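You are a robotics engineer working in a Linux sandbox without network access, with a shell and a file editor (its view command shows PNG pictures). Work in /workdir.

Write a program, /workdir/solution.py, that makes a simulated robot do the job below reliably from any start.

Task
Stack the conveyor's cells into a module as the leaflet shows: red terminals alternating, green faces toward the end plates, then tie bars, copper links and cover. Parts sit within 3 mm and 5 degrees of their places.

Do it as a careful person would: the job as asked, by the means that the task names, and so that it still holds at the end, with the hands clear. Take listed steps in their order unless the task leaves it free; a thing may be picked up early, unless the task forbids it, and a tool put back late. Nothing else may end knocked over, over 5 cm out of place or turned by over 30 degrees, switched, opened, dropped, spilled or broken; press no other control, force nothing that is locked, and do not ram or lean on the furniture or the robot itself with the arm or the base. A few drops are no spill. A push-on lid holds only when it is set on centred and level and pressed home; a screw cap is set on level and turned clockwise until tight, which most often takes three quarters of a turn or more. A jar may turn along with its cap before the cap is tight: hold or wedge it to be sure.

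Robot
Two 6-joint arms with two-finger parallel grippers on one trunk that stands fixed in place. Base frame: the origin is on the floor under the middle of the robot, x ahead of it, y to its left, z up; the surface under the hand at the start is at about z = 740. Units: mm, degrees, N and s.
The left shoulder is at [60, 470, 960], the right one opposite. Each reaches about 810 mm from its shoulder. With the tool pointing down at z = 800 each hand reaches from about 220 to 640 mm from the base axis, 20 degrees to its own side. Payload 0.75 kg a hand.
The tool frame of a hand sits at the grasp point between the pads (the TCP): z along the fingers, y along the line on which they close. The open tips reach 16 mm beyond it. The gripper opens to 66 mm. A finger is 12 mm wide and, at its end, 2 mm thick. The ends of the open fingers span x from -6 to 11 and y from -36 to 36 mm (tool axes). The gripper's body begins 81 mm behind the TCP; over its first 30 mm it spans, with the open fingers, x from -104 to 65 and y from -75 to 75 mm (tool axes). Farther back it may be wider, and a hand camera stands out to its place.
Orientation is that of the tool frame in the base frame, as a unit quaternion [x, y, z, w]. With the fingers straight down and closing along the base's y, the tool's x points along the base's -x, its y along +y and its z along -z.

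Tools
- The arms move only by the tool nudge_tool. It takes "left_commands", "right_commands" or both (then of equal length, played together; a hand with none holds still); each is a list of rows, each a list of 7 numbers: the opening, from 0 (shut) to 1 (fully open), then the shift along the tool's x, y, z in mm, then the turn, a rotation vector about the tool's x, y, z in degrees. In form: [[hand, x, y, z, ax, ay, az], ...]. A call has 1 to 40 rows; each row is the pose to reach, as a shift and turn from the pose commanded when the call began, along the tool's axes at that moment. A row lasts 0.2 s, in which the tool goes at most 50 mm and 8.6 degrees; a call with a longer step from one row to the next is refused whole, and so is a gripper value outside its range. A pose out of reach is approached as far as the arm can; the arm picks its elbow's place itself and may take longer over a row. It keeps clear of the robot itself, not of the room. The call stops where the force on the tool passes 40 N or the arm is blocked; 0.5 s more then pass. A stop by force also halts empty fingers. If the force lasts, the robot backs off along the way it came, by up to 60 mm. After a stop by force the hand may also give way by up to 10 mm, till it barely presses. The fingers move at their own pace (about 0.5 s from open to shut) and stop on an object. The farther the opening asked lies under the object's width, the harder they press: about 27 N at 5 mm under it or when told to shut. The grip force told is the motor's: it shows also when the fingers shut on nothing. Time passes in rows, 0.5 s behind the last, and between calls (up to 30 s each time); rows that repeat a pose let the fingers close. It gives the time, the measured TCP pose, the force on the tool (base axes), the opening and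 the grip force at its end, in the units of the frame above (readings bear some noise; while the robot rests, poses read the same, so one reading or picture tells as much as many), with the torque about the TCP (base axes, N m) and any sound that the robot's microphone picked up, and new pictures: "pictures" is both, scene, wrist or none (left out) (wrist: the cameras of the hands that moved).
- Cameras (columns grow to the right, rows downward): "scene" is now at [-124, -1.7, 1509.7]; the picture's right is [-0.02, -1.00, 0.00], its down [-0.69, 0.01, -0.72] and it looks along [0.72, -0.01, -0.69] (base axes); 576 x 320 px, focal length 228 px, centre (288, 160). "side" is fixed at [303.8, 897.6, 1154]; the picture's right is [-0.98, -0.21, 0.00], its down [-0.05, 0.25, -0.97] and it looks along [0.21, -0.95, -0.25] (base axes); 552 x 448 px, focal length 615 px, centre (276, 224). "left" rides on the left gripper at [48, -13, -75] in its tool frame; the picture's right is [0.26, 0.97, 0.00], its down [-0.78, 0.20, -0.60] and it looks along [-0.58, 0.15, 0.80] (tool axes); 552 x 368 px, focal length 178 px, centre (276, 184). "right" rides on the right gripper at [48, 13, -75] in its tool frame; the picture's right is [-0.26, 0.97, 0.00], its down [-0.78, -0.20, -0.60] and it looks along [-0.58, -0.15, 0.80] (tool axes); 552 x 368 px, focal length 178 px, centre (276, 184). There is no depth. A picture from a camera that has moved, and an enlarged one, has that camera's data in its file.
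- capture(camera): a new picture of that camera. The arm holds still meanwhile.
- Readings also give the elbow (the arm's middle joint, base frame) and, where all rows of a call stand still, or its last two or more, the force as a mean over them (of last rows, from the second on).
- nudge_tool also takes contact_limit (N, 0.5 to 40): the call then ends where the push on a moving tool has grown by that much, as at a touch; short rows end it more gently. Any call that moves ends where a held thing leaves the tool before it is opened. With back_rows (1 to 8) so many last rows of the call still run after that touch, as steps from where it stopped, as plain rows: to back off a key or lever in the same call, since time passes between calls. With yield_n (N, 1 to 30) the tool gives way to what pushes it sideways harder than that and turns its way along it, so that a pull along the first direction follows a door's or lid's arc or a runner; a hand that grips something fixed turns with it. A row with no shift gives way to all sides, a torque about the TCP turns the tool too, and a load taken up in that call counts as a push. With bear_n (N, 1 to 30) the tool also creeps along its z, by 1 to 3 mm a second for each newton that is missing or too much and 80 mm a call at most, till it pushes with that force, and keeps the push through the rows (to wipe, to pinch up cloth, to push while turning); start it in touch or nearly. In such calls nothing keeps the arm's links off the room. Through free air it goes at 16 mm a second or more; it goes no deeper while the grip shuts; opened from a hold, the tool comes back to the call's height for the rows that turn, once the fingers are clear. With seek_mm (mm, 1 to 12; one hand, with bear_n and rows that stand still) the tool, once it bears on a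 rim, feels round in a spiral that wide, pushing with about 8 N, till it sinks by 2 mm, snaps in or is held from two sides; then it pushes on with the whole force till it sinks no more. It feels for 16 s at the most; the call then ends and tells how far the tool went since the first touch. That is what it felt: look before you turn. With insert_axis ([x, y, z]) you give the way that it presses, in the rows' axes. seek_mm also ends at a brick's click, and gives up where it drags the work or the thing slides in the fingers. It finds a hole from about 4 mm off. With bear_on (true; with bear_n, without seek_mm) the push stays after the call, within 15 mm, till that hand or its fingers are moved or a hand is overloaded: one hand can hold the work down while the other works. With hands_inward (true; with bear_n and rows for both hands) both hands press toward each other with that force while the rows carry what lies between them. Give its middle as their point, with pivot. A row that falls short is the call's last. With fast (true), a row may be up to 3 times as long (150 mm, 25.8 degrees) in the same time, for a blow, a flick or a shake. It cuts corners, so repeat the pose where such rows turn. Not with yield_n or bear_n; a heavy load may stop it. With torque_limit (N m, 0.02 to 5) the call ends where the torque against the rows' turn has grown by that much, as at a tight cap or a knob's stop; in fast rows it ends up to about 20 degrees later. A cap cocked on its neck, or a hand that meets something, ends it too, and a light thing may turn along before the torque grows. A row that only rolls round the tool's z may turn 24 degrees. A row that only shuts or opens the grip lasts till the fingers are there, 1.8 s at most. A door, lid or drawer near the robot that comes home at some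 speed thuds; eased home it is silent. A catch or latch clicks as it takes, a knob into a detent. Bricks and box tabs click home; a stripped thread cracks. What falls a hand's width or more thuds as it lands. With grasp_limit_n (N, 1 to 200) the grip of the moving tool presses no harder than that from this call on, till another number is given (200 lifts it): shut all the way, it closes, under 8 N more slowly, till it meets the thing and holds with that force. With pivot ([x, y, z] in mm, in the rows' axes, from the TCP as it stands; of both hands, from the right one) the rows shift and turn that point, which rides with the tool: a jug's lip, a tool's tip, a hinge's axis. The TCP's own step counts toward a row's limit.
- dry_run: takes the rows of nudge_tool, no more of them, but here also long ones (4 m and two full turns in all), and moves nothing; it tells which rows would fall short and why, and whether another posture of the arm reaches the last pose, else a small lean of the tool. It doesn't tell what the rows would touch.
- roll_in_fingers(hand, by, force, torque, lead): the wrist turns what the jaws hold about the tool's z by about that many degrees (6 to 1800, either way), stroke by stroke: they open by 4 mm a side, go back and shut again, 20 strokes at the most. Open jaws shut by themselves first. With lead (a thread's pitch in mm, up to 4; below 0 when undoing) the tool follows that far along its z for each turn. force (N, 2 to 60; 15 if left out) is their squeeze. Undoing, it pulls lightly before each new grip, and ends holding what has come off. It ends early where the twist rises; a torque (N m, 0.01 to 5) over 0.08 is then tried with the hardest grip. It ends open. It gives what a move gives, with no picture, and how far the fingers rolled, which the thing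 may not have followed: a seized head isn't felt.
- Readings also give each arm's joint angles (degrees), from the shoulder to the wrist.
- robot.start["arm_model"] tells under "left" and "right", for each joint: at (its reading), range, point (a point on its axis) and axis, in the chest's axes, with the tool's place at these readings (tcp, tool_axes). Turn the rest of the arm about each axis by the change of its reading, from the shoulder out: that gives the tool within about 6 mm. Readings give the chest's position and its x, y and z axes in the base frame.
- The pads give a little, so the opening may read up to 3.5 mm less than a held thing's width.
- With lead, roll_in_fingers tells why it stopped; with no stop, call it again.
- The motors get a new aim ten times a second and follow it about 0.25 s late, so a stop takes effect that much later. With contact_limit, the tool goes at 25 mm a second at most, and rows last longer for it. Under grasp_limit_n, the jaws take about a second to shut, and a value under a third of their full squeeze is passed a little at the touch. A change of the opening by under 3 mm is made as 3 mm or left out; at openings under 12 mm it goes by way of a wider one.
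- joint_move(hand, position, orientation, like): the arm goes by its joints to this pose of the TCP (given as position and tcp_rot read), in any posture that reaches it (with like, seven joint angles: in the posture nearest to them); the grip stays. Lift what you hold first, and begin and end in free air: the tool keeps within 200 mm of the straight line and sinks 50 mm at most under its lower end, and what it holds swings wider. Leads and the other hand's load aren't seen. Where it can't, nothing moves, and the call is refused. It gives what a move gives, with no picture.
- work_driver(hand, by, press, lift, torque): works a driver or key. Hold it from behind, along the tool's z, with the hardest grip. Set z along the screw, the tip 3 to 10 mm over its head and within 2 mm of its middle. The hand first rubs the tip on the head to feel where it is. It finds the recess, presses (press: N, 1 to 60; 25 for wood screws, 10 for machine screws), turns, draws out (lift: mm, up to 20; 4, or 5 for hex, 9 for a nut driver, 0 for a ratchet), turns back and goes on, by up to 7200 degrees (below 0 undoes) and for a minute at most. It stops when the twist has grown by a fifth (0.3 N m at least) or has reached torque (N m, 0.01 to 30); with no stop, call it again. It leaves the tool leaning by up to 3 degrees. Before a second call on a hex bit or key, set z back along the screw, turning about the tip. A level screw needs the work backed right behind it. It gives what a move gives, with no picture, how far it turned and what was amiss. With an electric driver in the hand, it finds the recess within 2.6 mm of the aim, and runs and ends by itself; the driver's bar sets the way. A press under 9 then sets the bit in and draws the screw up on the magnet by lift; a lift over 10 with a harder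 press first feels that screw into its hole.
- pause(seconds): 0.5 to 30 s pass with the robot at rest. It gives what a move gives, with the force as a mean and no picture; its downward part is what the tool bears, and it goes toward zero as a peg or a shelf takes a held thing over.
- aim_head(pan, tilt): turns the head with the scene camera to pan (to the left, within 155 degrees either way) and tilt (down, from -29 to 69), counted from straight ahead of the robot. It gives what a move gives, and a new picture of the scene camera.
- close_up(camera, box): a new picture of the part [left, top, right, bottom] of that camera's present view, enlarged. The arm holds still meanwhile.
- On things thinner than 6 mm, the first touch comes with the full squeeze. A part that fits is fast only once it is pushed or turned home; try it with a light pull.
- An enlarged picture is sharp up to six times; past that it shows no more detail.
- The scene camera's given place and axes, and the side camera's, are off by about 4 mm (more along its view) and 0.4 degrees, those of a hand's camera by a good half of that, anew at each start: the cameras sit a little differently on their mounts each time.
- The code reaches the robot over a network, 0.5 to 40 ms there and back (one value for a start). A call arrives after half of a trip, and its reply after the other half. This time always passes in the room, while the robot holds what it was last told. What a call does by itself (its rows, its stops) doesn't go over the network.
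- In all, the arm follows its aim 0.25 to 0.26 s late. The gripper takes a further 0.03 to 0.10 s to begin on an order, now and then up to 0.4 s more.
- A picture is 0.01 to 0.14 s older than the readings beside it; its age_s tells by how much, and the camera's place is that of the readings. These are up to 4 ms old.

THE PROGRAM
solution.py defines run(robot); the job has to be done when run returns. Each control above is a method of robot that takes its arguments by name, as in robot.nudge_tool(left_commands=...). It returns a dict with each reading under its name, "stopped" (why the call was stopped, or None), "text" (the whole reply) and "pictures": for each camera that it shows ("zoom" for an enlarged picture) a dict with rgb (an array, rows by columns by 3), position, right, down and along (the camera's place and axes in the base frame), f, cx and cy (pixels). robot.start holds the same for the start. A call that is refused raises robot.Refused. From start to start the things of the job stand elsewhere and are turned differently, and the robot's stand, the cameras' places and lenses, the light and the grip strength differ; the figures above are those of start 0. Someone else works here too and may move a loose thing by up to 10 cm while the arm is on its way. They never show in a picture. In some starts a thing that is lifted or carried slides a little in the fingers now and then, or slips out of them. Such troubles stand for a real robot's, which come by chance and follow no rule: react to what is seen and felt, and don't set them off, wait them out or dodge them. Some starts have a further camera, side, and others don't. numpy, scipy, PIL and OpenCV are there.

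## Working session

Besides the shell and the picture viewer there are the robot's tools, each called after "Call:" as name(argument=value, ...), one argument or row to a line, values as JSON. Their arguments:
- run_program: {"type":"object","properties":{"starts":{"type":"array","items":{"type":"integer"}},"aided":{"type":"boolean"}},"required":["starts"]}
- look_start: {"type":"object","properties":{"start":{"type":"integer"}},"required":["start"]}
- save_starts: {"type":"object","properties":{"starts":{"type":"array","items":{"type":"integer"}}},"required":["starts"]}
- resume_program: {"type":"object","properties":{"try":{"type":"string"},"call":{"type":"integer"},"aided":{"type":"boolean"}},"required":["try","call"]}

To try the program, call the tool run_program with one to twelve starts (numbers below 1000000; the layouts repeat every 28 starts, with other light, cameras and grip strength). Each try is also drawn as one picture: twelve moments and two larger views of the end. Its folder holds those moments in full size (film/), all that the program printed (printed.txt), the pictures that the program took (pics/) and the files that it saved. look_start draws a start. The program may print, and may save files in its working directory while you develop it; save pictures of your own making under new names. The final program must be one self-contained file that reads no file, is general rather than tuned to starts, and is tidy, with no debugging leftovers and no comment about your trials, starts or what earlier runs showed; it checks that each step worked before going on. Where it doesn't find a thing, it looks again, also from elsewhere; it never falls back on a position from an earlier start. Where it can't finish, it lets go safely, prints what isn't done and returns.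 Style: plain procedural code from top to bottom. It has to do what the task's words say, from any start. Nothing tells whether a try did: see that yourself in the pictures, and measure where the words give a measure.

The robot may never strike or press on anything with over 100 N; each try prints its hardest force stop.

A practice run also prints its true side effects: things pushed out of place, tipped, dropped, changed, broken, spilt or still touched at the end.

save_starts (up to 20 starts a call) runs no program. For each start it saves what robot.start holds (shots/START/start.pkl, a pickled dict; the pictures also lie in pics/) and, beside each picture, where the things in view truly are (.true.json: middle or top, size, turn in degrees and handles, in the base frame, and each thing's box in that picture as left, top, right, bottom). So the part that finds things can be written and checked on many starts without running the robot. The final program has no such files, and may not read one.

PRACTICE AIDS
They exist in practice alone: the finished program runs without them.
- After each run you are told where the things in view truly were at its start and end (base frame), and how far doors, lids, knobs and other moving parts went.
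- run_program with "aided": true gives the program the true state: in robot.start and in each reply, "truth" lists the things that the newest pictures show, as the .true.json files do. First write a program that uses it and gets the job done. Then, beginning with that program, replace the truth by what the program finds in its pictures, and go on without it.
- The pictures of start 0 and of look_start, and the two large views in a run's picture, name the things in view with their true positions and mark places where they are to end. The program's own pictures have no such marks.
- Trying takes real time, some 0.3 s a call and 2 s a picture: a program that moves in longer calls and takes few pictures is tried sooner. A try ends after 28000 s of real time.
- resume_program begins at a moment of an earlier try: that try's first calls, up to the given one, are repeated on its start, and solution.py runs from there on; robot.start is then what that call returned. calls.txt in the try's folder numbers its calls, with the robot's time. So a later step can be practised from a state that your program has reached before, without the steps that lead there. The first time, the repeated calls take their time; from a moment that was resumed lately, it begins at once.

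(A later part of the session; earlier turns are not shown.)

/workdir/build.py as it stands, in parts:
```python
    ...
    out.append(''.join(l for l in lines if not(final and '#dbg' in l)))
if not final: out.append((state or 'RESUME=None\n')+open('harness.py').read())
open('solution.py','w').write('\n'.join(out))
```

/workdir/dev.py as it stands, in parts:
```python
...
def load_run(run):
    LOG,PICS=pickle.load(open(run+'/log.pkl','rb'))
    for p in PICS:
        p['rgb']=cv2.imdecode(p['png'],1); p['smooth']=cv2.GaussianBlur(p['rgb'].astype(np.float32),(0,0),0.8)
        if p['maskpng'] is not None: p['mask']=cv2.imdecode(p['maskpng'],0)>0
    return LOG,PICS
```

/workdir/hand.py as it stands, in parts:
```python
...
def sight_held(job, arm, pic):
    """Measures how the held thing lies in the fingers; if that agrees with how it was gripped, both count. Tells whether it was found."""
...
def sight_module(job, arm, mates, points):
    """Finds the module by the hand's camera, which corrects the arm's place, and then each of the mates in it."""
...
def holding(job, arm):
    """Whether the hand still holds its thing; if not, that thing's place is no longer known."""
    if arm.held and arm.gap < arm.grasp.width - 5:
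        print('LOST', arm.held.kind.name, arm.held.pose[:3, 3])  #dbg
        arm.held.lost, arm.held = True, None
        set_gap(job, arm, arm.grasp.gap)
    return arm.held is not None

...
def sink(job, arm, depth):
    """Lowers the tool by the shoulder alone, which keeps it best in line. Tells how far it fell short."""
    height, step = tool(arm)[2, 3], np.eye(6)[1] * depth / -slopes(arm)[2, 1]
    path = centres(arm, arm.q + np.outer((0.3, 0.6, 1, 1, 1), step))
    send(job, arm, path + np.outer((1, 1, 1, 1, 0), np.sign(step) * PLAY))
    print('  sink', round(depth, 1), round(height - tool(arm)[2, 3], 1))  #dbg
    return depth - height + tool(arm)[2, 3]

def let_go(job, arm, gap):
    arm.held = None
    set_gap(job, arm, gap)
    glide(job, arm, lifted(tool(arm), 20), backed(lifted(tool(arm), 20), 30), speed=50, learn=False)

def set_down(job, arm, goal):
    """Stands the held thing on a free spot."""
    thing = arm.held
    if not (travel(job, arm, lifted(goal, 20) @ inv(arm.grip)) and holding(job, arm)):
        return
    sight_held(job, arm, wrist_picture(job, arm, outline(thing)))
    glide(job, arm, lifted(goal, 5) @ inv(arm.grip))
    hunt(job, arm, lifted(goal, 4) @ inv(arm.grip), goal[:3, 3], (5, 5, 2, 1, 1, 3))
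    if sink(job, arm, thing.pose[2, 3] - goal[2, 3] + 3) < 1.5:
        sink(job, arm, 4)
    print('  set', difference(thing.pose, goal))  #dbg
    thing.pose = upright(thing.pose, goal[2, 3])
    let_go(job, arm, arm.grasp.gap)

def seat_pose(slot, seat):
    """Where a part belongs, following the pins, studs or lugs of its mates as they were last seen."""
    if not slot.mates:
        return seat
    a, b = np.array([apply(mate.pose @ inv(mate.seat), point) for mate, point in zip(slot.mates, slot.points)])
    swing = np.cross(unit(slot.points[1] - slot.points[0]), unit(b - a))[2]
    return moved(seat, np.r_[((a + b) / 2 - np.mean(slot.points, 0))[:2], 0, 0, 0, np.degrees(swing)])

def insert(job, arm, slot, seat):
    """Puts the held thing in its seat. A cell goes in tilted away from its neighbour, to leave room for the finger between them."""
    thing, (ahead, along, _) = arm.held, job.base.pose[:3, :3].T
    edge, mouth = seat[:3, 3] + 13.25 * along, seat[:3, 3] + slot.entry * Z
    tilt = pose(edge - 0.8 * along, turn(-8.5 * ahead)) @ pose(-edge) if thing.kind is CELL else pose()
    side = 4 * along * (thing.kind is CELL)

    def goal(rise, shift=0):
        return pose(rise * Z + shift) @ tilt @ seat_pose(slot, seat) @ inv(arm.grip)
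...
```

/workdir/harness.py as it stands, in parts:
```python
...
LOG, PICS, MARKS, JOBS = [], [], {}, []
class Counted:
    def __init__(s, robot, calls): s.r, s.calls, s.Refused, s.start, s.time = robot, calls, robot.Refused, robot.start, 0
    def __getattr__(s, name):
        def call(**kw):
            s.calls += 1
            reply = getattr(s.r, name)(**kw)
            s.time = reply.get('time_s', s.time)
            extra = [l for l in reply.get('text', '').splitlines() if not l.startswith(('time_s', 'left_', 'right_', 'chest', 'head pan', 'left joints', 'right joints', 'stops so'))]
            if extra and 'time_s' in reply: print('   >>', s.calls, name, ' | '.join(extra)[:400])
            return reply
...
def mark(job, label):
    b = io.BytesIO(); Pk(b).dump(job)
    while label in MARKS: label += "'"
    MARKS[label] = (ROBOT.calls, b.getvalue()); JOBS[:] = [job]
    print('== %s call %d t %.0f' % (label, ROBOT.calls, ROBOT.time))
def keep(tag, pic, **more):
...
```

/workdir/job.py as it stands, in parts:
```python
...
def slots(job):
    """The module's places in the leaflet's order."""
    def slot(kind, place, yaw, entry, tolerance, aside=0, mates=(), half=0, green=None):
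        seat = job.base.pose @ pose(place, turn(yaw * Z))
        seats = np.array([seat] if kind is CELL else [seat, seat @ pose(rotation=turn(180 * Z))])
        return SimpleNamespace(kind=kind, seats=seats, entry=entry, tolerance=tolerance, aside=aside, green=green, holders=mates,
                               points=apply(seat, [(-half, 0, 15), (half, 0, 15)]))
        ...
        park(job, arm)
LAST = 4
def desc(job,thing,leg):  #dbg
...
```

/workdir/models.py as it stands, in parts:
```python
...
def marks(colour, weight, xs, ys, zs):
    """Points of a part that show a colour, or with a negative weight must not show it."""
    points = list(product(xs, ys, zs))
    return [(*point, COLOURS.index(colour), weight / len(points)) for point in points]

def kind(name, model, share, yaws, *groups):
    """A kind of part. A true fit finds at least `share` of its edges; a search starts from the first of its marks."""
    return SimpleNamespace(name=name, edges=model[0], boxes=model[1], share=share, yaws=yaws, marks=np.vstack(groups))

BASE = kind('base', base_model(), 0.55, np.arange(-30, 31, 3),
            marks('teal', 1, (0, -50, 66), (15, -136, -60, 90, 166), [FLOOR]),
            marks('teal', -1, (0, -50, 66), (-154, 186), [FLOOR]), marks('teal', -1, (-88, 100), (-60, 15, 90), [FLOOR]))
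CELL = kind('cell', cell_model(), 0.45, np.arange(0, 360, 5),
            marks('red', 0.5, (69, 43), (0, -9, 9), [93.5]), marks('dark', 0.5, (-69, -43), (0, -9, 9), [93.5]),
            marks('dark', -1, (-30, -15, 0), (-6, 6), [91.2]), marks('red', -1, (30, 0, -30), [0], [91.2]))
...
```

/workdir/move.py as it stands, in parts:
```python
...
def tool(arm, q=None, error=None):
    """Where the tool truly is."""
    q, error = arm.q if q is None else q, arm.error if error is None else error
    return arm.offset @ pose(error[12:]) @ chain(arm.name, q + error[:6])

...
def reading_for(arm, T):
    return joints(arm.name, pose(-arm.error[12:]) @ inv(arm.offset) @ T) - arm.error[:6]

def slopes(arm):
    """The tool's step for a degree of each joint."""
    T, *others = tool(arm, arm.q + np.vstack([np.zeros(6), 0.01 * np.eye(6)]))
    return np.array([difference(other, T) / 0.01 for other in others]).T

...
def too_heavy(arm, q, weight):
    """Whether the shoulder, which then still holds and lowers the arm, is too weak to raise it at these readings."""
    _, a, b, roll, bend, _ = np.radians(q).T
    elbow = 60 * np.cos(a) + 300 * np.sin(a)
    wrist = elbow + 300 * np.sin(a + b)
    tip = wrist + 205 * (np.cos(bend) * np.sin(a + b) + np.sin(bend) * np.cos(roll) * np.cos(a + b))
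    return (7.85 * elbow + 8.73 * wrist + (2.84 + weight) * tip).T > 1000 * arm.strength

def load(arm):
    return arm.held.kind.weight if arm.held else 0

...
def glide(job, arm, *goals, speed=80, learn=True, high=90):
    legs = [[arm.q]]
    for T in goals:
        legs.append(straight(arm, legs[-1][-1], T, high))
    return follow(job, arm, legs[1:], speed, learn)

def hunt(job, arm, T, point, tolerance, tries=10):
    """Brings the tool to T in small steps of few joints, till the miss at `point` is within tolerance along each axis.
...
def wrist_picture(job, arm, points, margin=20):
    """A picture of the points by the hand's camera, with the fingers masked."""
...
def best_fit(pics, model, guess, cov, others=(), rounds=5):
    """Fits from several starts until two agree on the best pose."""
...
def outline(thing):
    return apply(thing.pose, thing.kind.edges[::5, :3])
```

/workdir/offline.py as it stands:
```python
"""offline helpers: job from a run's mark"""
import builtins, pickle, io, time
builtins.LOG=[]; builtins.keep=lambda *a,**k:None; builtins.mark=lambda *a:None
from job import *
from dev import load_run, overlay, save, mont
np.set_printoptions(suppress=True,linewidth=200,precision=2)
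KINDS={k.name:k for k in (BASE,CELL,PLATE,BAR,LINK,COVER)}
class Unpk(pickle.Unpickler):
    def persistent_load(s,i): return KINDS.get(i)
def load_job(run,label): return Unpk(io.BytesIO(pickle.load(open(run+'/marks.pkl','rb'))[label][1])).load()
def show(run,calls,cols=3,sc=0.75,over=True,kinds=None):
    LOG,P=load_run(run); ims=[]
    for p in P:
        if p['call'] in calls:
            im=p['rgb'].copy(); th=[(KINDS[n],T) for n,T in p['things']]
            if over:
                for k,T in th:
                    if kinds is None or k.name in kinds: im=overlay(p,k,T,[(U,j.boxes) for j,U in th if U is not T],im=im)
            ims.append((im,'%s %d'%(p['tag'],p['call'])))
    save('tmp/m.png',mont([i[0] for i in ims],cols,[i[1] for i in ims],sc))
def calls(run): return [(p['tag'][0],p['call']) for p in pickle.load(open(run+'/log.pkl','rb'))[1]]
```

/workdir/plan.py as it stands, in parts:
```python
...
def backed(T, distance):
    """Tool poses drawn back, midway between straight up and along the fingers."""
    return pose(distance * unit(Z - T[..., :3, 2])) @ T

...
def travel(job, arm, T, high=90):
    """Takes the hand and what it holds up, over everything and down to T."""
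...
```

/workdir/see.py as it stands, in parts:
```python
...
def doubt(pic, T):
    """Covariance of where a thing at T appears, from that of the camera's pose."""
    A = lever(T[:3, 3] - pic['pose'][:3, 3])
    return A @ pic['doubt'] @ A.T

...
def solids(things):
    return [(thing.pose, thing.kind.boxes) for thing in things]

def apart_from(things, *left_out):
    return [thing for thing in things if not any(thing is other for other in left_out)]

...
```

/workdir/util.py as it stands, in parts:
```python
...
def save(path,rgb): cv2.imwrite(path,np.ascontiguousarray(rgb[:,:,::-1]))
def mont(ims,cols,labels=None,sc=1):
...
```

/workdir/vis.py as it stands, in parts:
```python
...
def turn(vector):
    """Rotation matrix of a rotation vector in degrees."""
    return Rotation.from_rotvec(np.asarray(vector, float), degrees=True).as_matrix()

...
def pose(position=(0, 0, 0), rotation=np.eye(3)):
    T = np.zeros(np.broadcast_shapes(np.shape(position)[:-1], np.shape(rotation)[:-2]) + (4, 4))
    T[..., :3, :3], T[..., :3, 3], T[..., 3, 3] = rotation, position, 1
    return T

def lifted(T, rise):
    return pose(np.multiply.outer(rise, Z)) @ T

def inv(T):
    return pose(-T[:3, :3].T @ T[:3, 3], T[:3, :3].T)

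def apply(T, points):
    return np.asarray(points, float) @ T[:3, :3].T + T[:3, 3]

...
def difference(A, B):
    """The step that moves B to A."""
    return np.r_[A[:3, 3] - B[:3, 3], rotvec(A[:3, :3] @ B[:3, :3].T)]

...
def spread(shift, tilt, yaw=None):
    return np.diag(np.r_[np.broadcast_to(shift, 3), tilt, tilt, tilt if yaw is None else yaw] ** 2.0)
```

```bash
cd /workdir
cat > t1.py <<'E'
from offline import *
import sys
for s in (0,3,5):
    run='runs/023_start%d'%s
    job=load_job(run,'end'); LOG,P=load_run(run); S=slots(job)
    base=job.base; origin=base.pose
    fixed=[t for t in job.stack]
    print('start',s)
    for p in P:
        if p['tag']=='scene' or p['call']<45: continue
        th=[SimpleNamespace(kind=KINDS[n],pose=T) for n,T in p['things']]
        idx=[[i for i,t in enumerate(job.things) if t is f][0] for f in fixed]
        if np.linalg.norm(p['tool'][:2,3]-apply(origin,(0,-70,0))[:2])>110: continue
        seated=[(k,th[i]) for k,i in enumerate(idx) if np.linalg.norm(difference(th[i].pose,fixed[k].seat)[:3])<5 and not (p['held'] and np.allclose(p['tool']@p['held'][1],th[i].pose,atol=2))]
        if not seated: continue
        for k,t in seated: t.pose=fixed[k].seat.copy()
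        others=solids([t for t in th if t.kind is not BASE])
        T,share,inf=best_fit([p],BASE,origin,doubt(p,origin),others)
        p['pose']=origin@inv(T)@p['pose']
        out=[]
        for k,t in seated:
            U,sh,_=best_fit([p],t.kind,t.pose,spread((1.5,1.5,0.1),0.05,1),solids(apart_from(th,t)))
            d=difference(U,fixed[k].seat); out.append('%d: %.1f %.1f %.1f (%.2f)'%(k,d[0],d[1],d[5],sh))
        print(p['call'],'held' if p['held'] else '    ','%.2f'%share,np.sqrt(np.diag(np.linalg.inv(inf+np.linalg.inv(doubt(p,origin))))).round(2),' | '.join(out))
E
time python3 t1.py
```

```text
start 0
82      0.84 [0.22 0.27 0.82 0.19 0.21 0.11] 0: -0.5 2.2 -0.0 (0.90)
115      0.83 [0.1  0.18 0.27 0.16 0.17 0.05] 0: -0.7 0.3 -0.2 (0.92)
120 held 0.75 [0.13 0.26 0.28 0.17 0.19 0.09] 0: -0.7 0.5 -0.3 (0.85)
123 held 0.84 [0.16 0.37 0.53 0.17 0.22 0.1 ] 0: -1.5 0.2 -0.2 (0.89)
128 held 0.94 [0.19 0.58 0.63 0.18 0.24 0.14] 0: -0.6 0.7 0.1 (0.90)
129 held 0.94 [0.18 0.6  0.6  0.17 0.24 0.14] 0: -0.4 0.5 0.2 (0.90)
133 held 0.97 [0.2  0.73 0.66 0.18 0.24 0.14] 0: -0.3 0.5 0.1 (0.84)
136      0.96 [0.14 0.38 0.55 0.23 0.21 0.11] 0: -0.4 0.0 0.1 (0.93) | 1: -0.5 -1.0 -0.0 (0.87)
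180 held 0.88 [0.31 0.73 1.   0.23 0.23 0.14] 0: -0.1 1.1 0.1 (0.97) | 1: -0.1 0.9 0.8 (0.86)
187 held 0.95 [0.34 0.8  1.01 0.25 0.24 0.16] 0: -0.5 1.7 -0.1 (0.95) | 1: -0.2 1.4 0.6 (0.76)
189 held 0.96 [0.34 0.77 1.01 0.25 0.24 0.16] 0: -0.4 2.0 -0.0 (0.95) | 1: -0.1 1.8 0.7 (0.75)
198 held 0.97 [0.4  0.8  1.01 0.26 0.25 0.21] 0: -0.3 2.1 0.1 (0.95) | 1: -0.0 1.8 0.5 (0.70)
201      0.96 [0.28 0.62 1.01 0.22 0.22 0.13] 0: -0.0 2.6 0.6 (0.93) | 1: -0.1 1.8 0.5 (0.80) | 2: -0.1 1.7 0.4 (0.72)
231 held 0.85 [0.24 0.59 0.81 0.18 0.2  0.09] 0: -0.9 0.2 0.1 (0.95) | 1: -1.3 -0.1 -0.3 (0.89) | 2: -1.0 -0.1 -0.3 (0.89)
236 held 0.88 [0.22 0.61 0.73 0.18 0.2  0.1 ] 0: -0.4 0.4 0.4 (0.94) | 1: -0.7 0.1 -0.2 (0.86) | 2: -0.4 -0.1 -0.2 (0.76)
237 held 0.88 [0.22 0.61 0.73 0.18 0.2  0.1 ] 0: -0.2 0.2 0.5 (0.95) | 1: -0.6 -0.1 -0.2 (0.85) | 2: -0.3 -0.4 -0.1 (0.77)
242 held 0.87 [0.22 0.67 0.71 0.19 0.23 0.11] 0: -0.3 0.7 0.5 (0.96) | 1: -0.5 0.3 0.3 (0.80) | 2: -0.3 0.2 -0.3 (0.79)
245      0.91 [0.13 0.51 0.47 0.17 0.21 0.11] 0: -0.3 -0.2 0.5 (0.87) | 1: -0.5 -0.4 -0.1 (0.89) | 2: -0.3 -0.6 -0.0 (0.88) | 3: -0.4 -0.8 0.2 (0.83)
start 3
79      0.79 [0.15 0.26 0.56 0.19 0.21 0.11] 0: 0.4 -0.0 0.3 (0.88)
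111 held 0.87 [0.28 1.01 0.69 0.24 0.23 0.14] 0: -0.2 -1.5 -0.1 (0.95)
113 held 0.91 [0.37 1.49 0.87 0.3  0.24 0.17] 0: 0.2 -1.2 0.0 (0.93)
116 held 0.93 [0.37 1.5  0.88 0.3  0.24 0.17] 0: 0.3 -0.7 0.2 (0.90)
129 held 0.96 [0.48 1.49 1.08 0.32 0.25 0.19] 0: 0.3 -0.9 0.2 (0.91)
132      0.98 [0.35 1.71 0.9  0.32 0.22 0.17] 0: 0.6 0.0 0.2 (0.93) | 1: -0.5 -0.4 0.1 (0.85)
149      0.76 [0.15 0.19 0.38 0.18 0.21 0.07] 0: 0.0 0.0 0.0 (0.00) | 1: 0.0 -0.4 0.1 (0.93)
158 held 0.98 [0.28 0.73 1.   0.24 0.23 0.13] 0: 0.7 1.0 0.1 (0.95) | 1: -0.2 0.7 0.6 (0.87)
167 held 0.91 [0.29 0.78 1.02 0.25 0.24 0.15] 0: 0.9 1.8 0.4 (0.95) | 1: -0.1 1.5 0.7 (0.85)
171 held 0.94 [0.3  0.76 1.02 0.25 0.24 0.15] 0: 0.5 2.1 0.1 (0.95) | 1: -0.4 2.0 0.7 (0.82)
180 held 0.94 [0.33 0.73 1.01 0.25 0.25 0.16] 0: 0.5 2.7 0.3 (0.94) | 1: -0.1 3.0 0.7 (0.69)
183      0.95 [0.26 0.63 1.01 0.23 0.22 0.12] 0: 0.4 3.3 0.7 (0.93) | 1: -0.6 2.9 0.6 (0.81) | 2: 0.1 5.1 0.1 (0.67)
207 held 0.79 [0.41 0.55 0.92 0.23 0.23 0.15] 0: -0.3 0.7 -0.4 (0.96) | 1: -0.9 1.0 0.2 (0.83) | 2: 0.2 3.3 0.1 (0.79)
218 held 0.83 [0.46 0.63 1.   0.24 0.24 0.16] 0: 0.3 -0.8 -0.0 (0.93) | 1: -0.5 -0.0 0.6 (0.84) | 2: 0.5 2.4 -0.2 (0.76)
221 held 0.81 [0.46 0.62 1.   0.24 0.24 0.16] 0: 0.3 -0.2 0.1 (0.93) | 1: -0.4 0.4 0.6 (0.83) | 2: 0.6 2.8 -0.3 (0.77)
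228 held 0.87 [0.49 0.87 0.98 0.26 0.25 0.16] 0: 0.6 -1.0 0.3 (0.85) | 1: -0.3 -0.2 0.7 (0.80) | 2: 0.6 2.4 0.1 (0.73)
231      0.90 [0.4  1.04 0.92 0.26 0.23 0.15] 0: 0.3 -2.2 0.7 (0.89) | 1: -0.5 -1.4 1.4 (0.84) | 2: 0.4 0.6 0.4 (0.81) | 3: -0.5 0.8 0.2 (0.79)
start 5
82      0.93 [0.14 0.24 0.56 0.18 0.22 0.13] 0: 0.1 0.5 -0.7 (0.83)
107 held 0.87 [0.32 1.31 0.76 0.28 0.24 0.14] 0: -0.2 -1.5 -0.1 (0.96)
109 held 0.92 [0.47 1.55 1.09 0.32 0.24 0.18] 0: -0.4 -0.2 -0.2 (0.96)
110 held 0.92 [0.47 1.56 1.09 0.32 0.24 0.18] 0: -0.3 0.2 -0.2 (0.95)
120 held 0.94 [0.4  1.49 0.85 0.31 0.25 0.18] 0: -0.1 0.2 -0.3 (0.96)
123      0.98 [0.37 1.7  0.9  0.32 0.23 0.17] 0: -0.1 0.9 -0.1 (0.92) | 1: 0.8 0.1 -0.3 (0.90)
148 held 0.98 [0.32 0.77 1.   0.24 0.24 0.14] 0: 0.5 0.4 0.2 (0.98) | 1: 1.4 -0.0 0.7 (0.85)
157 held 0.98 [0.35 1.47 1.04 0.3  0.24 0.19] 0: 0.2 0.8 0.3 (0.96) | 1: 1.0 0.3 0.5 (0.89)
168 held 0.97 [0.34 0.78 1.01 0.25 0.24 0.16] 0: 0.4 0.1 0.4 (0.93) | 1: 1.1 -0.2 0.5 (0.85)
185 held 0.90 [0.41 0.83 1.01 0.26 0.25 0.2 ] 0: 0.0 -0.3 0.2 (0.92) | 1: 0.9 -0.5 0.2 (0.84)
188      0.97 [0.28 0.67 1.03 0.23 0.22 0.14] 0: 0.2 0.3 0.1 (0.92) | 1: 1.0 0.1 0.4 (0.89) | 2: -0.5 -0.2 0.4 (0.86)
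214 held 0.85 [0.24 0.61 0.82 0.19 0.22 0.1 ] 0: -0.0 -1.1 0.4 (0.96) | 1: 0.4 -1.7 0.2 (0.89) | 2: -0.8 -1.9 -0.1 (0.91)
219 held 0.87 [0.23 0.66 0.75 0.19 0.23 0.11] 0: -0.4 -1.5 0.4 (0.90) | 1: 0.4 -1.4 0.1 (0.81) | 2: -0.9 -1.4 0.1 (0.86)
220 held 0.86 [0.23 0.66 0.77 0.19 0.23 0.11] 0: -0.3 -1.6 0.4 (0.88) | 1: 0.6 -1.4 0.1 (0.80) | 2: -0.7 -1.4 0.1 (0.86)
228 held 0.86 [0.21 0.69 0.68 0.19 0.26 0.11] 0: 0.0 -1.2 0.5 (0.86) | 1: 0.7 -1.0 0.2 (0.82) | 2: -0.5 -1.0 0.1 (0.87)
231      0.89 [0.13 0.53 0.47 0.18 0.23 0.11] 0: 0.5 0.3 0.5 (0.90) | 1: 1.2 0.1 0.0 (0.89) | 2: -0.0 -0.2 0.1 (0.87) | 3: 0.8 -0.6 0.2 (0.86)
real	0m12.548s
user	0m23.346s
sys	0m0.320s
```

```bash
cd /workdir && python3 -c "
from offline import *
show('runs/023_start3',[132,171,183,218,231,149],3,0.9)"
```

```text
(no output)
```

View /workdir/tmp/m.png

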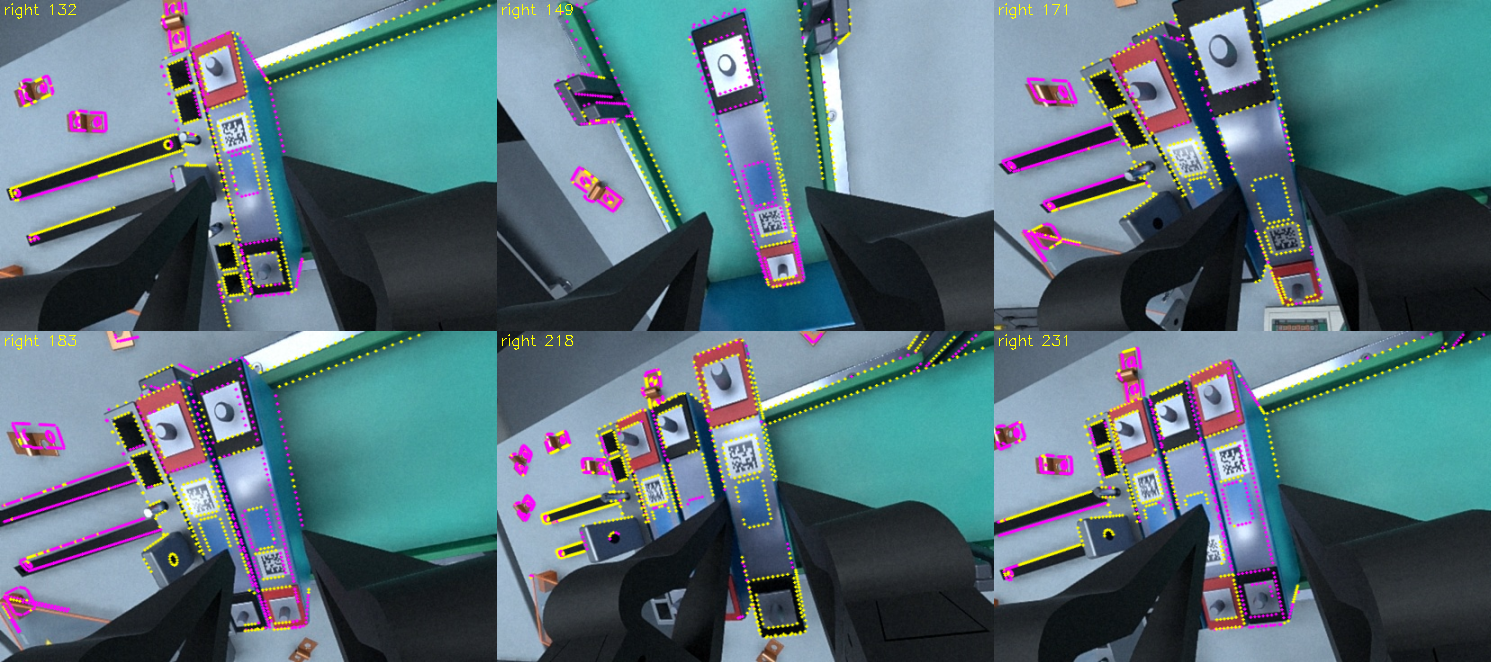

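```bash
cd /workdir && python3 - <<'E'
import re
h=open('hand.py').read()
a=h.index('def insert(')
h=h[:a]+'''def inspect(job, arm, things):
    """Measures parts that stand in the module against the whole base. Tells whether the first of them is in its place."""
    pic = wrist_picture(job, arm, np.vstack([outline(job.base), outline(things[0])]), 5)
    T, share, information = best_fit([pic], BASE, job.base.pose, doubt(pic, job.base.pose), solids(job.things[1:]))
    pic['pose'], shares = job.base.pose @ inv(T) @ pic['pose'], []
    print('  base', round(share, 2), difference(T, job.base.pose), np.sqrt(np.diag(np.linalg.inv(information + np.linalg.inv(doubt(pic, T))))))  #dbg
    for thing in things:
        T, share, _ = best_fit([pic], thing.kind, thing.pose, spread((1.5, 1.5, 0.1), 0.05, 1), solids(apart_from(job.things, thing)))
        print('  RESULT' if thing is things[0] else '    other', thing.kind.name, round(share, 2), difference(T, thing.seat)[[0, 1, 5]])  #dbg
        shares.append(share)
        if share > 0.5:
            thing.pose = T
    return shares[0] > 0.5

def insert(job, arm, slot, seat):
    """Puts the held thing in its seat. A cell goes in tilted away from its neighbour, to leave room for the finger between them."""
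    thing, (ahead, along, _) = arm.held, job.base.pose[:3, :3].T
    edge, mouth = seat[:3, 3] + 13.25 * along, seat[:3, 3] + slot.entry * Z
    tilt = pose(edge - 1.2 * along, turn(-8.5 * ahead)) @ pose(-edge) if thing.kind is CELL else pose()
    side, depth = 4 * along * (thing.kind is CELL), min(slot.entry - 2, 7)

    def goal(rise, shift=0):
        return pose(rise * Z + shift) @ tilt @ seat_pose(slot, seat) @ inv(arm.grip)

    def poised():
        return tool(arm, reading_for(arm, goal(slot.entry, side)) + np.eye(6)[1] * 2 / slopes(arm)[2, 1])

    def look():
        pic = sight_module(job, arm, slot.mates, np.vstack([outline(thing), apply(seat, thing.kind.edges[::5, :3])]))
        return holding(job, arm) and sight_held(job, arm, pic)

    def ceiling(margin):
        q = reading_for(arm, goal(slot.entry + 2))
        return q[1] - margin if too_heavy(arm, q, load(arm)) else 90
    if not (travel(job, arm, goal(slot.entry + 14, slot.aside * along), ceiling(2)) and look()):
        return False
    glide(job, arm, goal(slot.entry + 14, side), goal(slot.entry + 4, side), high=ceiling(0.7))
    for attempt in range(6):
        for _ in range(3):
            before = reading_for(arm, poised())
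            if not (hunt(job, arm, poised(), mouth, slot.tolerance) and look()):
                return False
            if np.linalg.norm(difference(poised(), tool(arm, before))[:3]) < 1.5:
                break
        hunt(job, arm, poised(), mouth, slot.tolerance)
        print('  before', difference(thing.pose, lifted(tilt @ seat_pose(slot, seat), slot.entry)), arm.q)  #dbg
        sink(job, arm, (tool(arm) - goal(slot.entry - depth))[2, 3])
        print('  entered', difference(thing.pose, lifted(tilt @ seat_pose(slot, seat), slot.entry)))  #dbg
        if (tool(arm) - goal(slot.entry))[2, 3] < -0.5 * depth:
            if slot.entry > 10:
                glide(job, arm, goal(2.5), speed=40, learn=False)
            if thing.kind is CELL:
                hunt(job, arm, goal(2.5), seat[:3, 3], (1, 0.4, 1.5, 1, 1, 0.5), 5)
            sink(job, arm, (tool(arm) - goal(0))[2, 3] + 3)
            if not look():
                return False
            print('  down', difference(thing.pose, tilt @ seat_pose(slot, seat)))  #dbg
            ends = np.outer((-1, 1), X) * thing.kind.boxes[0, 1, 0]
            if (apply(thing.pose, ends) - apply(tilt @ seat, ends))[:, 2].max() < 4:
                break
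        glide(job, arm, goal(slot.entry + 4, side), speed=40, learn=False)
    else:
        return False
    thing.pose = thing.seat = seat
    let_go(job, arm, arm.grasp.width + 4.5, 90)
    thing.fixed = inspect(job, arm, [thing] + (job.stack[:-4:-1] if len(job.stack) < 10 else slot.mates))
    arm.offset = pose()
    return thing.fixed
'''
h=h.replace('''def let_go(job, arm, gap):''','''def let_go(job, arm, gap, distance):''').replace("backed(lifted(tool(arm), 20), 30), speed=50","backed(lifted(tool(arm), 20), distance), speed=80").replace("let_go(job, arm, arm.grasp.gap)","let_go(job, arm, arm.grasp.gap, 30)")
open('hand.py','w').write(h)
s=open('harness.py').read()
s=s.replace("s.r, s.calls, s.Refused, s.start, s.time = robot, calls, robot.Refused, robot.start, 0","s.r, s.calls, s.Refused, s.start, s.time, s.wall, s.t0 = robot, calls, robot.Refused, robot.start, 0, {}, time.time()")
s=s.replace("            reply = getattr(s.r, name)(**kw)\n","            t0 = time.time()\n            reply = getattr(s.r, name)(**kw)\n            s.wall[name] = s.wall.get(name, 0) + time.time() - t0\n")
s=s.replace("print('== %s call %d t %.0f' % (label, ROBOT.calls, ROBOT.time))","print('== %s call %d t %.0f wall %.0f cpu %.0f' % (label, ROBOT.calls, ROBOT.time, time.time() - ROBOT.t0, time.process_time()), {k: round(v) for k, v in ROBOT.wall.items()})")
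open('harness.py','w').write(s)
E
sed -i 's/^LAST = 4/LAST = 20/' job.py
python3 - <<'E'
import pickle
for s in (0,3,5):
    m=pickle.load(open('/workdir/runs/023_start%d/marks.pkl'%s,'rb')); print(s,{k:v[0] for k,v in m.items()})
E
grep -n "fixed" job.py hand.py; env | grep -i thread
```

```text
0 {'start': 0, 's0': 41, 's1': 82, 'p': 98, 's2': 136, 's3': 201, 'end': 246}
3 {'start': 0, 's0': 39, 's1': 79, 'p': 101, 's2': 132, 's3': 183, 'end': 232}
5 {'start': 0, 's0': 39, 's1': 82, 'p': 98, 's2': 123, 's3': 188, 'end': 232}
job.py:44:    base.pose, base.fixed = upright(T, TABLE), True
job.py:91:    return [thing for thing in job.things if thing.kind is kind and not thing.fixed]
hand.py:39:    pic, fixed = wrist_picture(job, arm, points, 25), [thing for thing in job.things if thing.fixed]
hand.py:41:    T, share, information = best_fit([pic], group(fixed, origin), origin, doubt(pic, origin), solids(apart_from(job.things, *fixed)))
hand.py:186:    thing.fixed = inspect(job, arm, [thing] + (job.stack[:-4:-1] if len(job.stack) < 10 else slot.mates))
hand.py:188:    return thing.fixed
```

```bash
cd /workdir && ls shots/22 shots/22/pics; python3 - <<'E'
import json,glob
for s in (22,):
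    for f in glob.glob('shots/%d/pics/*scene*.true.json'%s):
        d=json.load(open(f))
        for t in (d if isinstance(d,list) else d.get('things',d)): print(str(t)[:200])
E
python3 - <<'E'
import time,numpy as np,cv2
print(cv2.getNumThreads())
try:
    import threadpoolctl; print('tpc')
except Exception as e: print(e)
np.show_config()
E
```

```text
shots/22:
pics
start.pkl

shots/22/pics:
000_left.json
000_left.png
000_left.true.json
000_right.json
000_right.png
000_right.true.json
000_scene.json
000_scene.png
000_scene.true.json
000_side.json
000_side.png
000_side.true.json
{'name': 'green-faced short cell', 'centre': [383.0, 67.0, 842.0], 'size': [26.0, 148.0, 104.0], 'yaw': -180.0, 'tilt': 0, 'foot_top_z': [790.0, 894.0], 'box': [199, 212, 253, 245]}
{'name': 'short cell', 'centre': [455.0, 67.0, 842.0], 'size': [26.0, 148.0, 104.0], 'yaw': -180.0, 'tilt': 0, 'foot_top_z': [790.0, 894.0], 'box': [200, 194, 251, 219]}
{'name': 'short cell', 'centre': [527.0, 67.0, 842.0], 'size': [26.0, 148.0, 104.0], 'yaw': -180.0, 'tilt': 0, 'foot_top_z': [790.0, 894.0], 'box': [201, 182, 249, 202]}
{'name': 'short cell', 'centre': [599.0, 67.0, 842.0], 'size': [26.0, 148.0, 104.0], 'yaw': -180.0, 'tilt': 0, 'foot_top_z': [790.0, 894.0]}
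{'name': 'short cell', 'centre': [382.0, 275.0, 842.0], 'size': [26.0, 148.0, 104.0], 'yaw': 1.0, 'tilt': 0, 'foot_top_z': [790.0, 894.0], 'box': [120, 224, 185, 258]}
{'name': 'short cell', 'centre': [455.0, 233.0, 842.0], 'size': [26.0, 148.0, 104.0], 'yaw': -180.0, 'tilt': 0, 'foot_top_z': [790.0, 894.0], 'box': [142, 203, 200, 230]}
{'name': 'short cell', 'centre': [599.0, 233.0, 842.0], 'size': [26.0, 148.0, 104.0], 'yaw': -180.0, 'tilt': 0, 'foot_top_z': [790.0, 894.0], 'box': [178, 179, 201, 195]}
{'name': 'green-faced short cell', 'centre': [527.0, 233.0, 842.0], 'size': [26.0, 148.0, 104.0], 'yaw': -180.0, 'tilt': 0, 'foot_top_z': [790.0, 894.0], 'box': [149, 186, 200, 210]}
{'name': 'eared end plate', 'centre': [645.0, -329.0, 802.0], 'size': [18.0, 172.0, 124.0], 'yaw': -5.0, 'tilt': 0, 'foot_top_z': [740.0, 864.0], 'box': [303, 151, 344, 178]}
{'name': 'tie bar', 'centre': [457.0, -549.0, 745.0], 'size': [256.0, 16.0, 10.0], 'yaw': -90.0, 'tilt': 0, 'foot_top_z': [740.0, 750.0], 'box': [361, 191, 424, 206]}
{'name': 'eared end plate', 'centre': [666.0, -142.0, 802.0], 'size': [18.0, 172.0, 124.0], 'yaw': 18.0, 'tilt': 0, 'foot_top_z': [740.0, 864.0], 'box': [260, 154, 297, 184]}
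{'name': 'tie bar', 'centre': [497.0, -593.0, 745.0], 'size': [256.0, 16.0, 10.0], 'yaw': -86.0, 'tilt': 0, 'foot_top_z': [740.0, 750.0], 'box': [368, 181, 427, 198]}
{'name': 'copper link', 'centre': [411.0, -528.0, 745.0], 'size': [49.0, 20.0, 10.0], 'yaw': 68.0, 'tilt': 0, 'foot_top_z': [740.0, 750.0], 'box': [386, 205, 401, 212]}
{'name': 'copper link', 'centre': [348.0, -331.0, 745.0], 'size': [49.0, 20.0, 10.0], 'yaw': 51.0, 'tilt': 0, 'foot_top_z': [740.0, 750.0], 'box': [342, 228, 358, 238]}
{'name': 'copper link', 'centre': [344.0, -565.0, 745.0], 'size': [49.0, 20.0, 10.0], 'yaw': -75.0, 'tilt': 0, 'foot_top_z': [740.0, 750.0], 'box': [405, 217, 420, 227]}
{'name': 'copper link', 'centre': [374.0, -631.0, 745.0], 'size': [49.0, 20.0, 10.0], 'yaw': -136.0, 'tilt': 0, 'foot_top_z': [740.0, 750.0], 'box': [417, 208, 432, 217]}
2
No module named 'threadpoolctl'
{
  "Compilers": {
    "c": {
      "name": "gcc",
      "linker": "ld.bfd",
      "version": "14.2.1",
      "commands": "cc"
    },
    "cython": {
      "name": "cython",
      "linker": "cython",
      "version": "3.2.1",
      "commands": "cython"
    },
    "c++": {
      "name": "gcc",
      "linker": "ld.bfd",
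      "version": "14.2.1",
      "commands": "c++"
    }
  },
  "Machine Information": {
    "host": {
      "cpu": "x86_64",
      "family": "x86_64",
      "endian": "little",
      "system": "linux"
    },
    "build": {
      "cpu": "x86_64",
      "family": "x86_64",
      "endian": "little",
      "system": "linux"
    }
  },
  "Build Dependencies": {
    "blas": {
      "name": "scipy-openblas",
      "found": true,
      "version": "0.3.30",
      "detection method": "pkgconfig",
      "openblas configuration": "OpenBLAS 0.3.30  USE64BITINT DYNAMIC_ARCH NO_AFFINITY Haswell MAX_THREADS=64",
      "pc file directory": "/project/.openblas"
    },
    "lapack": {
      "name": "scipy-openblas",
      "found": true,
      "version": "0.3.30",
      "detection method": "pkgconfig",
      "openblas configuration": "OpenBLAS 0.3.30  USE64BITINT DYNAMIC_ARCH NO_AFFINITY Haswell MAX_THREADS=64",
      "pc file directory": "/project/.openblas"
    }
  },
  "Python Information": {
    "path": "/tmp/build-env-w_be3r90/bin/python",
    "version": "3.13"
  },
  "SIMD Extensions": {
    "baseline": [
      "SSE",
      "SSE2",
      "SSE3"
    ],
    "found": [
      "SSSE3",
      "SSE41",
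      "POPCNT",
      "SSE42",
      "AVX",
      "F16C",
      "FMA3",
      "AVX2",
      "AVX512F",
      "AVX512CD",
      "AVX512_SKX",
      "AVX512_CLX",
      "AVX512_CNL",
      "AVX512_ICL"
    ],
    "not found": [
      "AVX512_KNL",
      "AVX512_KNM",
      "AVX512_SPR"
    ]
  }
}
numpy/__config__.py:155: UserWarning: Install `pyyaml` for better output
  warnings.warn("Install `pyyaml` for better output", stacklevel=1)
```

View /workdir/shots/22/pics/000_scene.png

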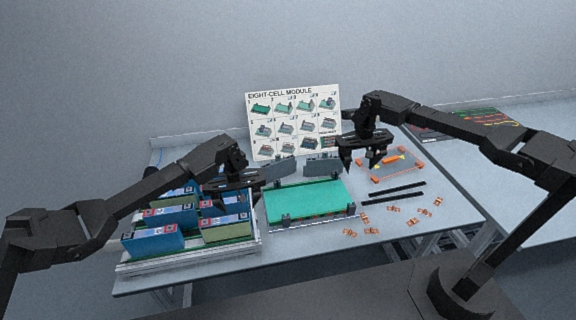

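```bash
cd /workdir && python3 - <<'E'
from offline import *
import json,glob
for run,s in (('022',2),('023',3)):
    job=load_job('runs/%s_start%d'%(run,s),'end' if run=='022' else 's0')
    print(s,'base',job.base.pose[:3,3],'table',job.table.tolist())
    for t in job.things:
        if t.kind not in (CELL,BASE): print('  ',t.kind.name,t.pose[:3,3])
    seen=set()
    for f in glob.glob('shots/%d/pics/*.true.json'%s):
        d=json.load(open(f))
        for t in (d if isinstance(d,list) else d.get('things',d)):
            if 'link' in t['name']: seen.add(tuple(t['centre']))
    print(seen)
LOG,P=load_run('runs/023_start3')
ims=[]
for p in P:
    if p['tag']=='scene': ims.append(p['rgb'])
save('tmp/m.png',mont(ims,2,['']*len(ims),1.2))
E
```

```text
2 base [ 454.2  -292.72  740.  ] table [[-193.0, -529.4750699621416], [238.4372764256159, 174.50000000000006]]
   end plate [ 598.4  -392.77  740.  ]
   end plate [ 657.39 -205.66  740.  ]
   cover [ 639.55 -640.08  740.  ]
   tie bar [ 406.85 -609.99  740.  ]
   tie bar [ 464.13 -621.1   740.  ]
   copper link [ 286.5  -794.96  740.  ]
   copper link [ 525.75 -489.86  740.  ]
   copper link [ 286.86 -340.81  740.  ]
   copper link [ 308.82 -553.64  740.  ]
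   copper link [ 359.7  -591.08  740.  ]
   copper link [ 288.77 -709.66  740.  ]
{(288.0, -340.0, 745.0), (311.0, -553.0, 745.0), (290.0, -795.0, 745.0), (362.0, -591.0, 745.0)}
3 base [ 456.35 -239.68  740.  ] table [[-193.0, -557.2153444682361], [242.57517610438418, 174.5]]
   end plate [ 613.16 -332.63  740.  ]
   end plate [ 674.5  -172.94  740.  ]
   cover [ 617.2 -647.1  740. ]
   tie bar [ 404.22 -555.18  740.  ]
   tie bar [ 462.44 -549.15  740.  ]
   copper link [ 296.75 -698.14  740.  ]
   copper link [ 374.2  -738.21  740.  ]
   copper link [ 295.17 -188.34  740.  ]
   copper link [ 294.65 -600.53  740.  ]
   copper link [ 292.41 -398.43  740.  ]
   copper link [ 349.34 -538.13  740.  ]
{(347.0, -540.0, 745.0), (290.0, -400.0, 745.0), (294.0, -700.0, 745.0), (372.0, -741.0, 745.0)}
```

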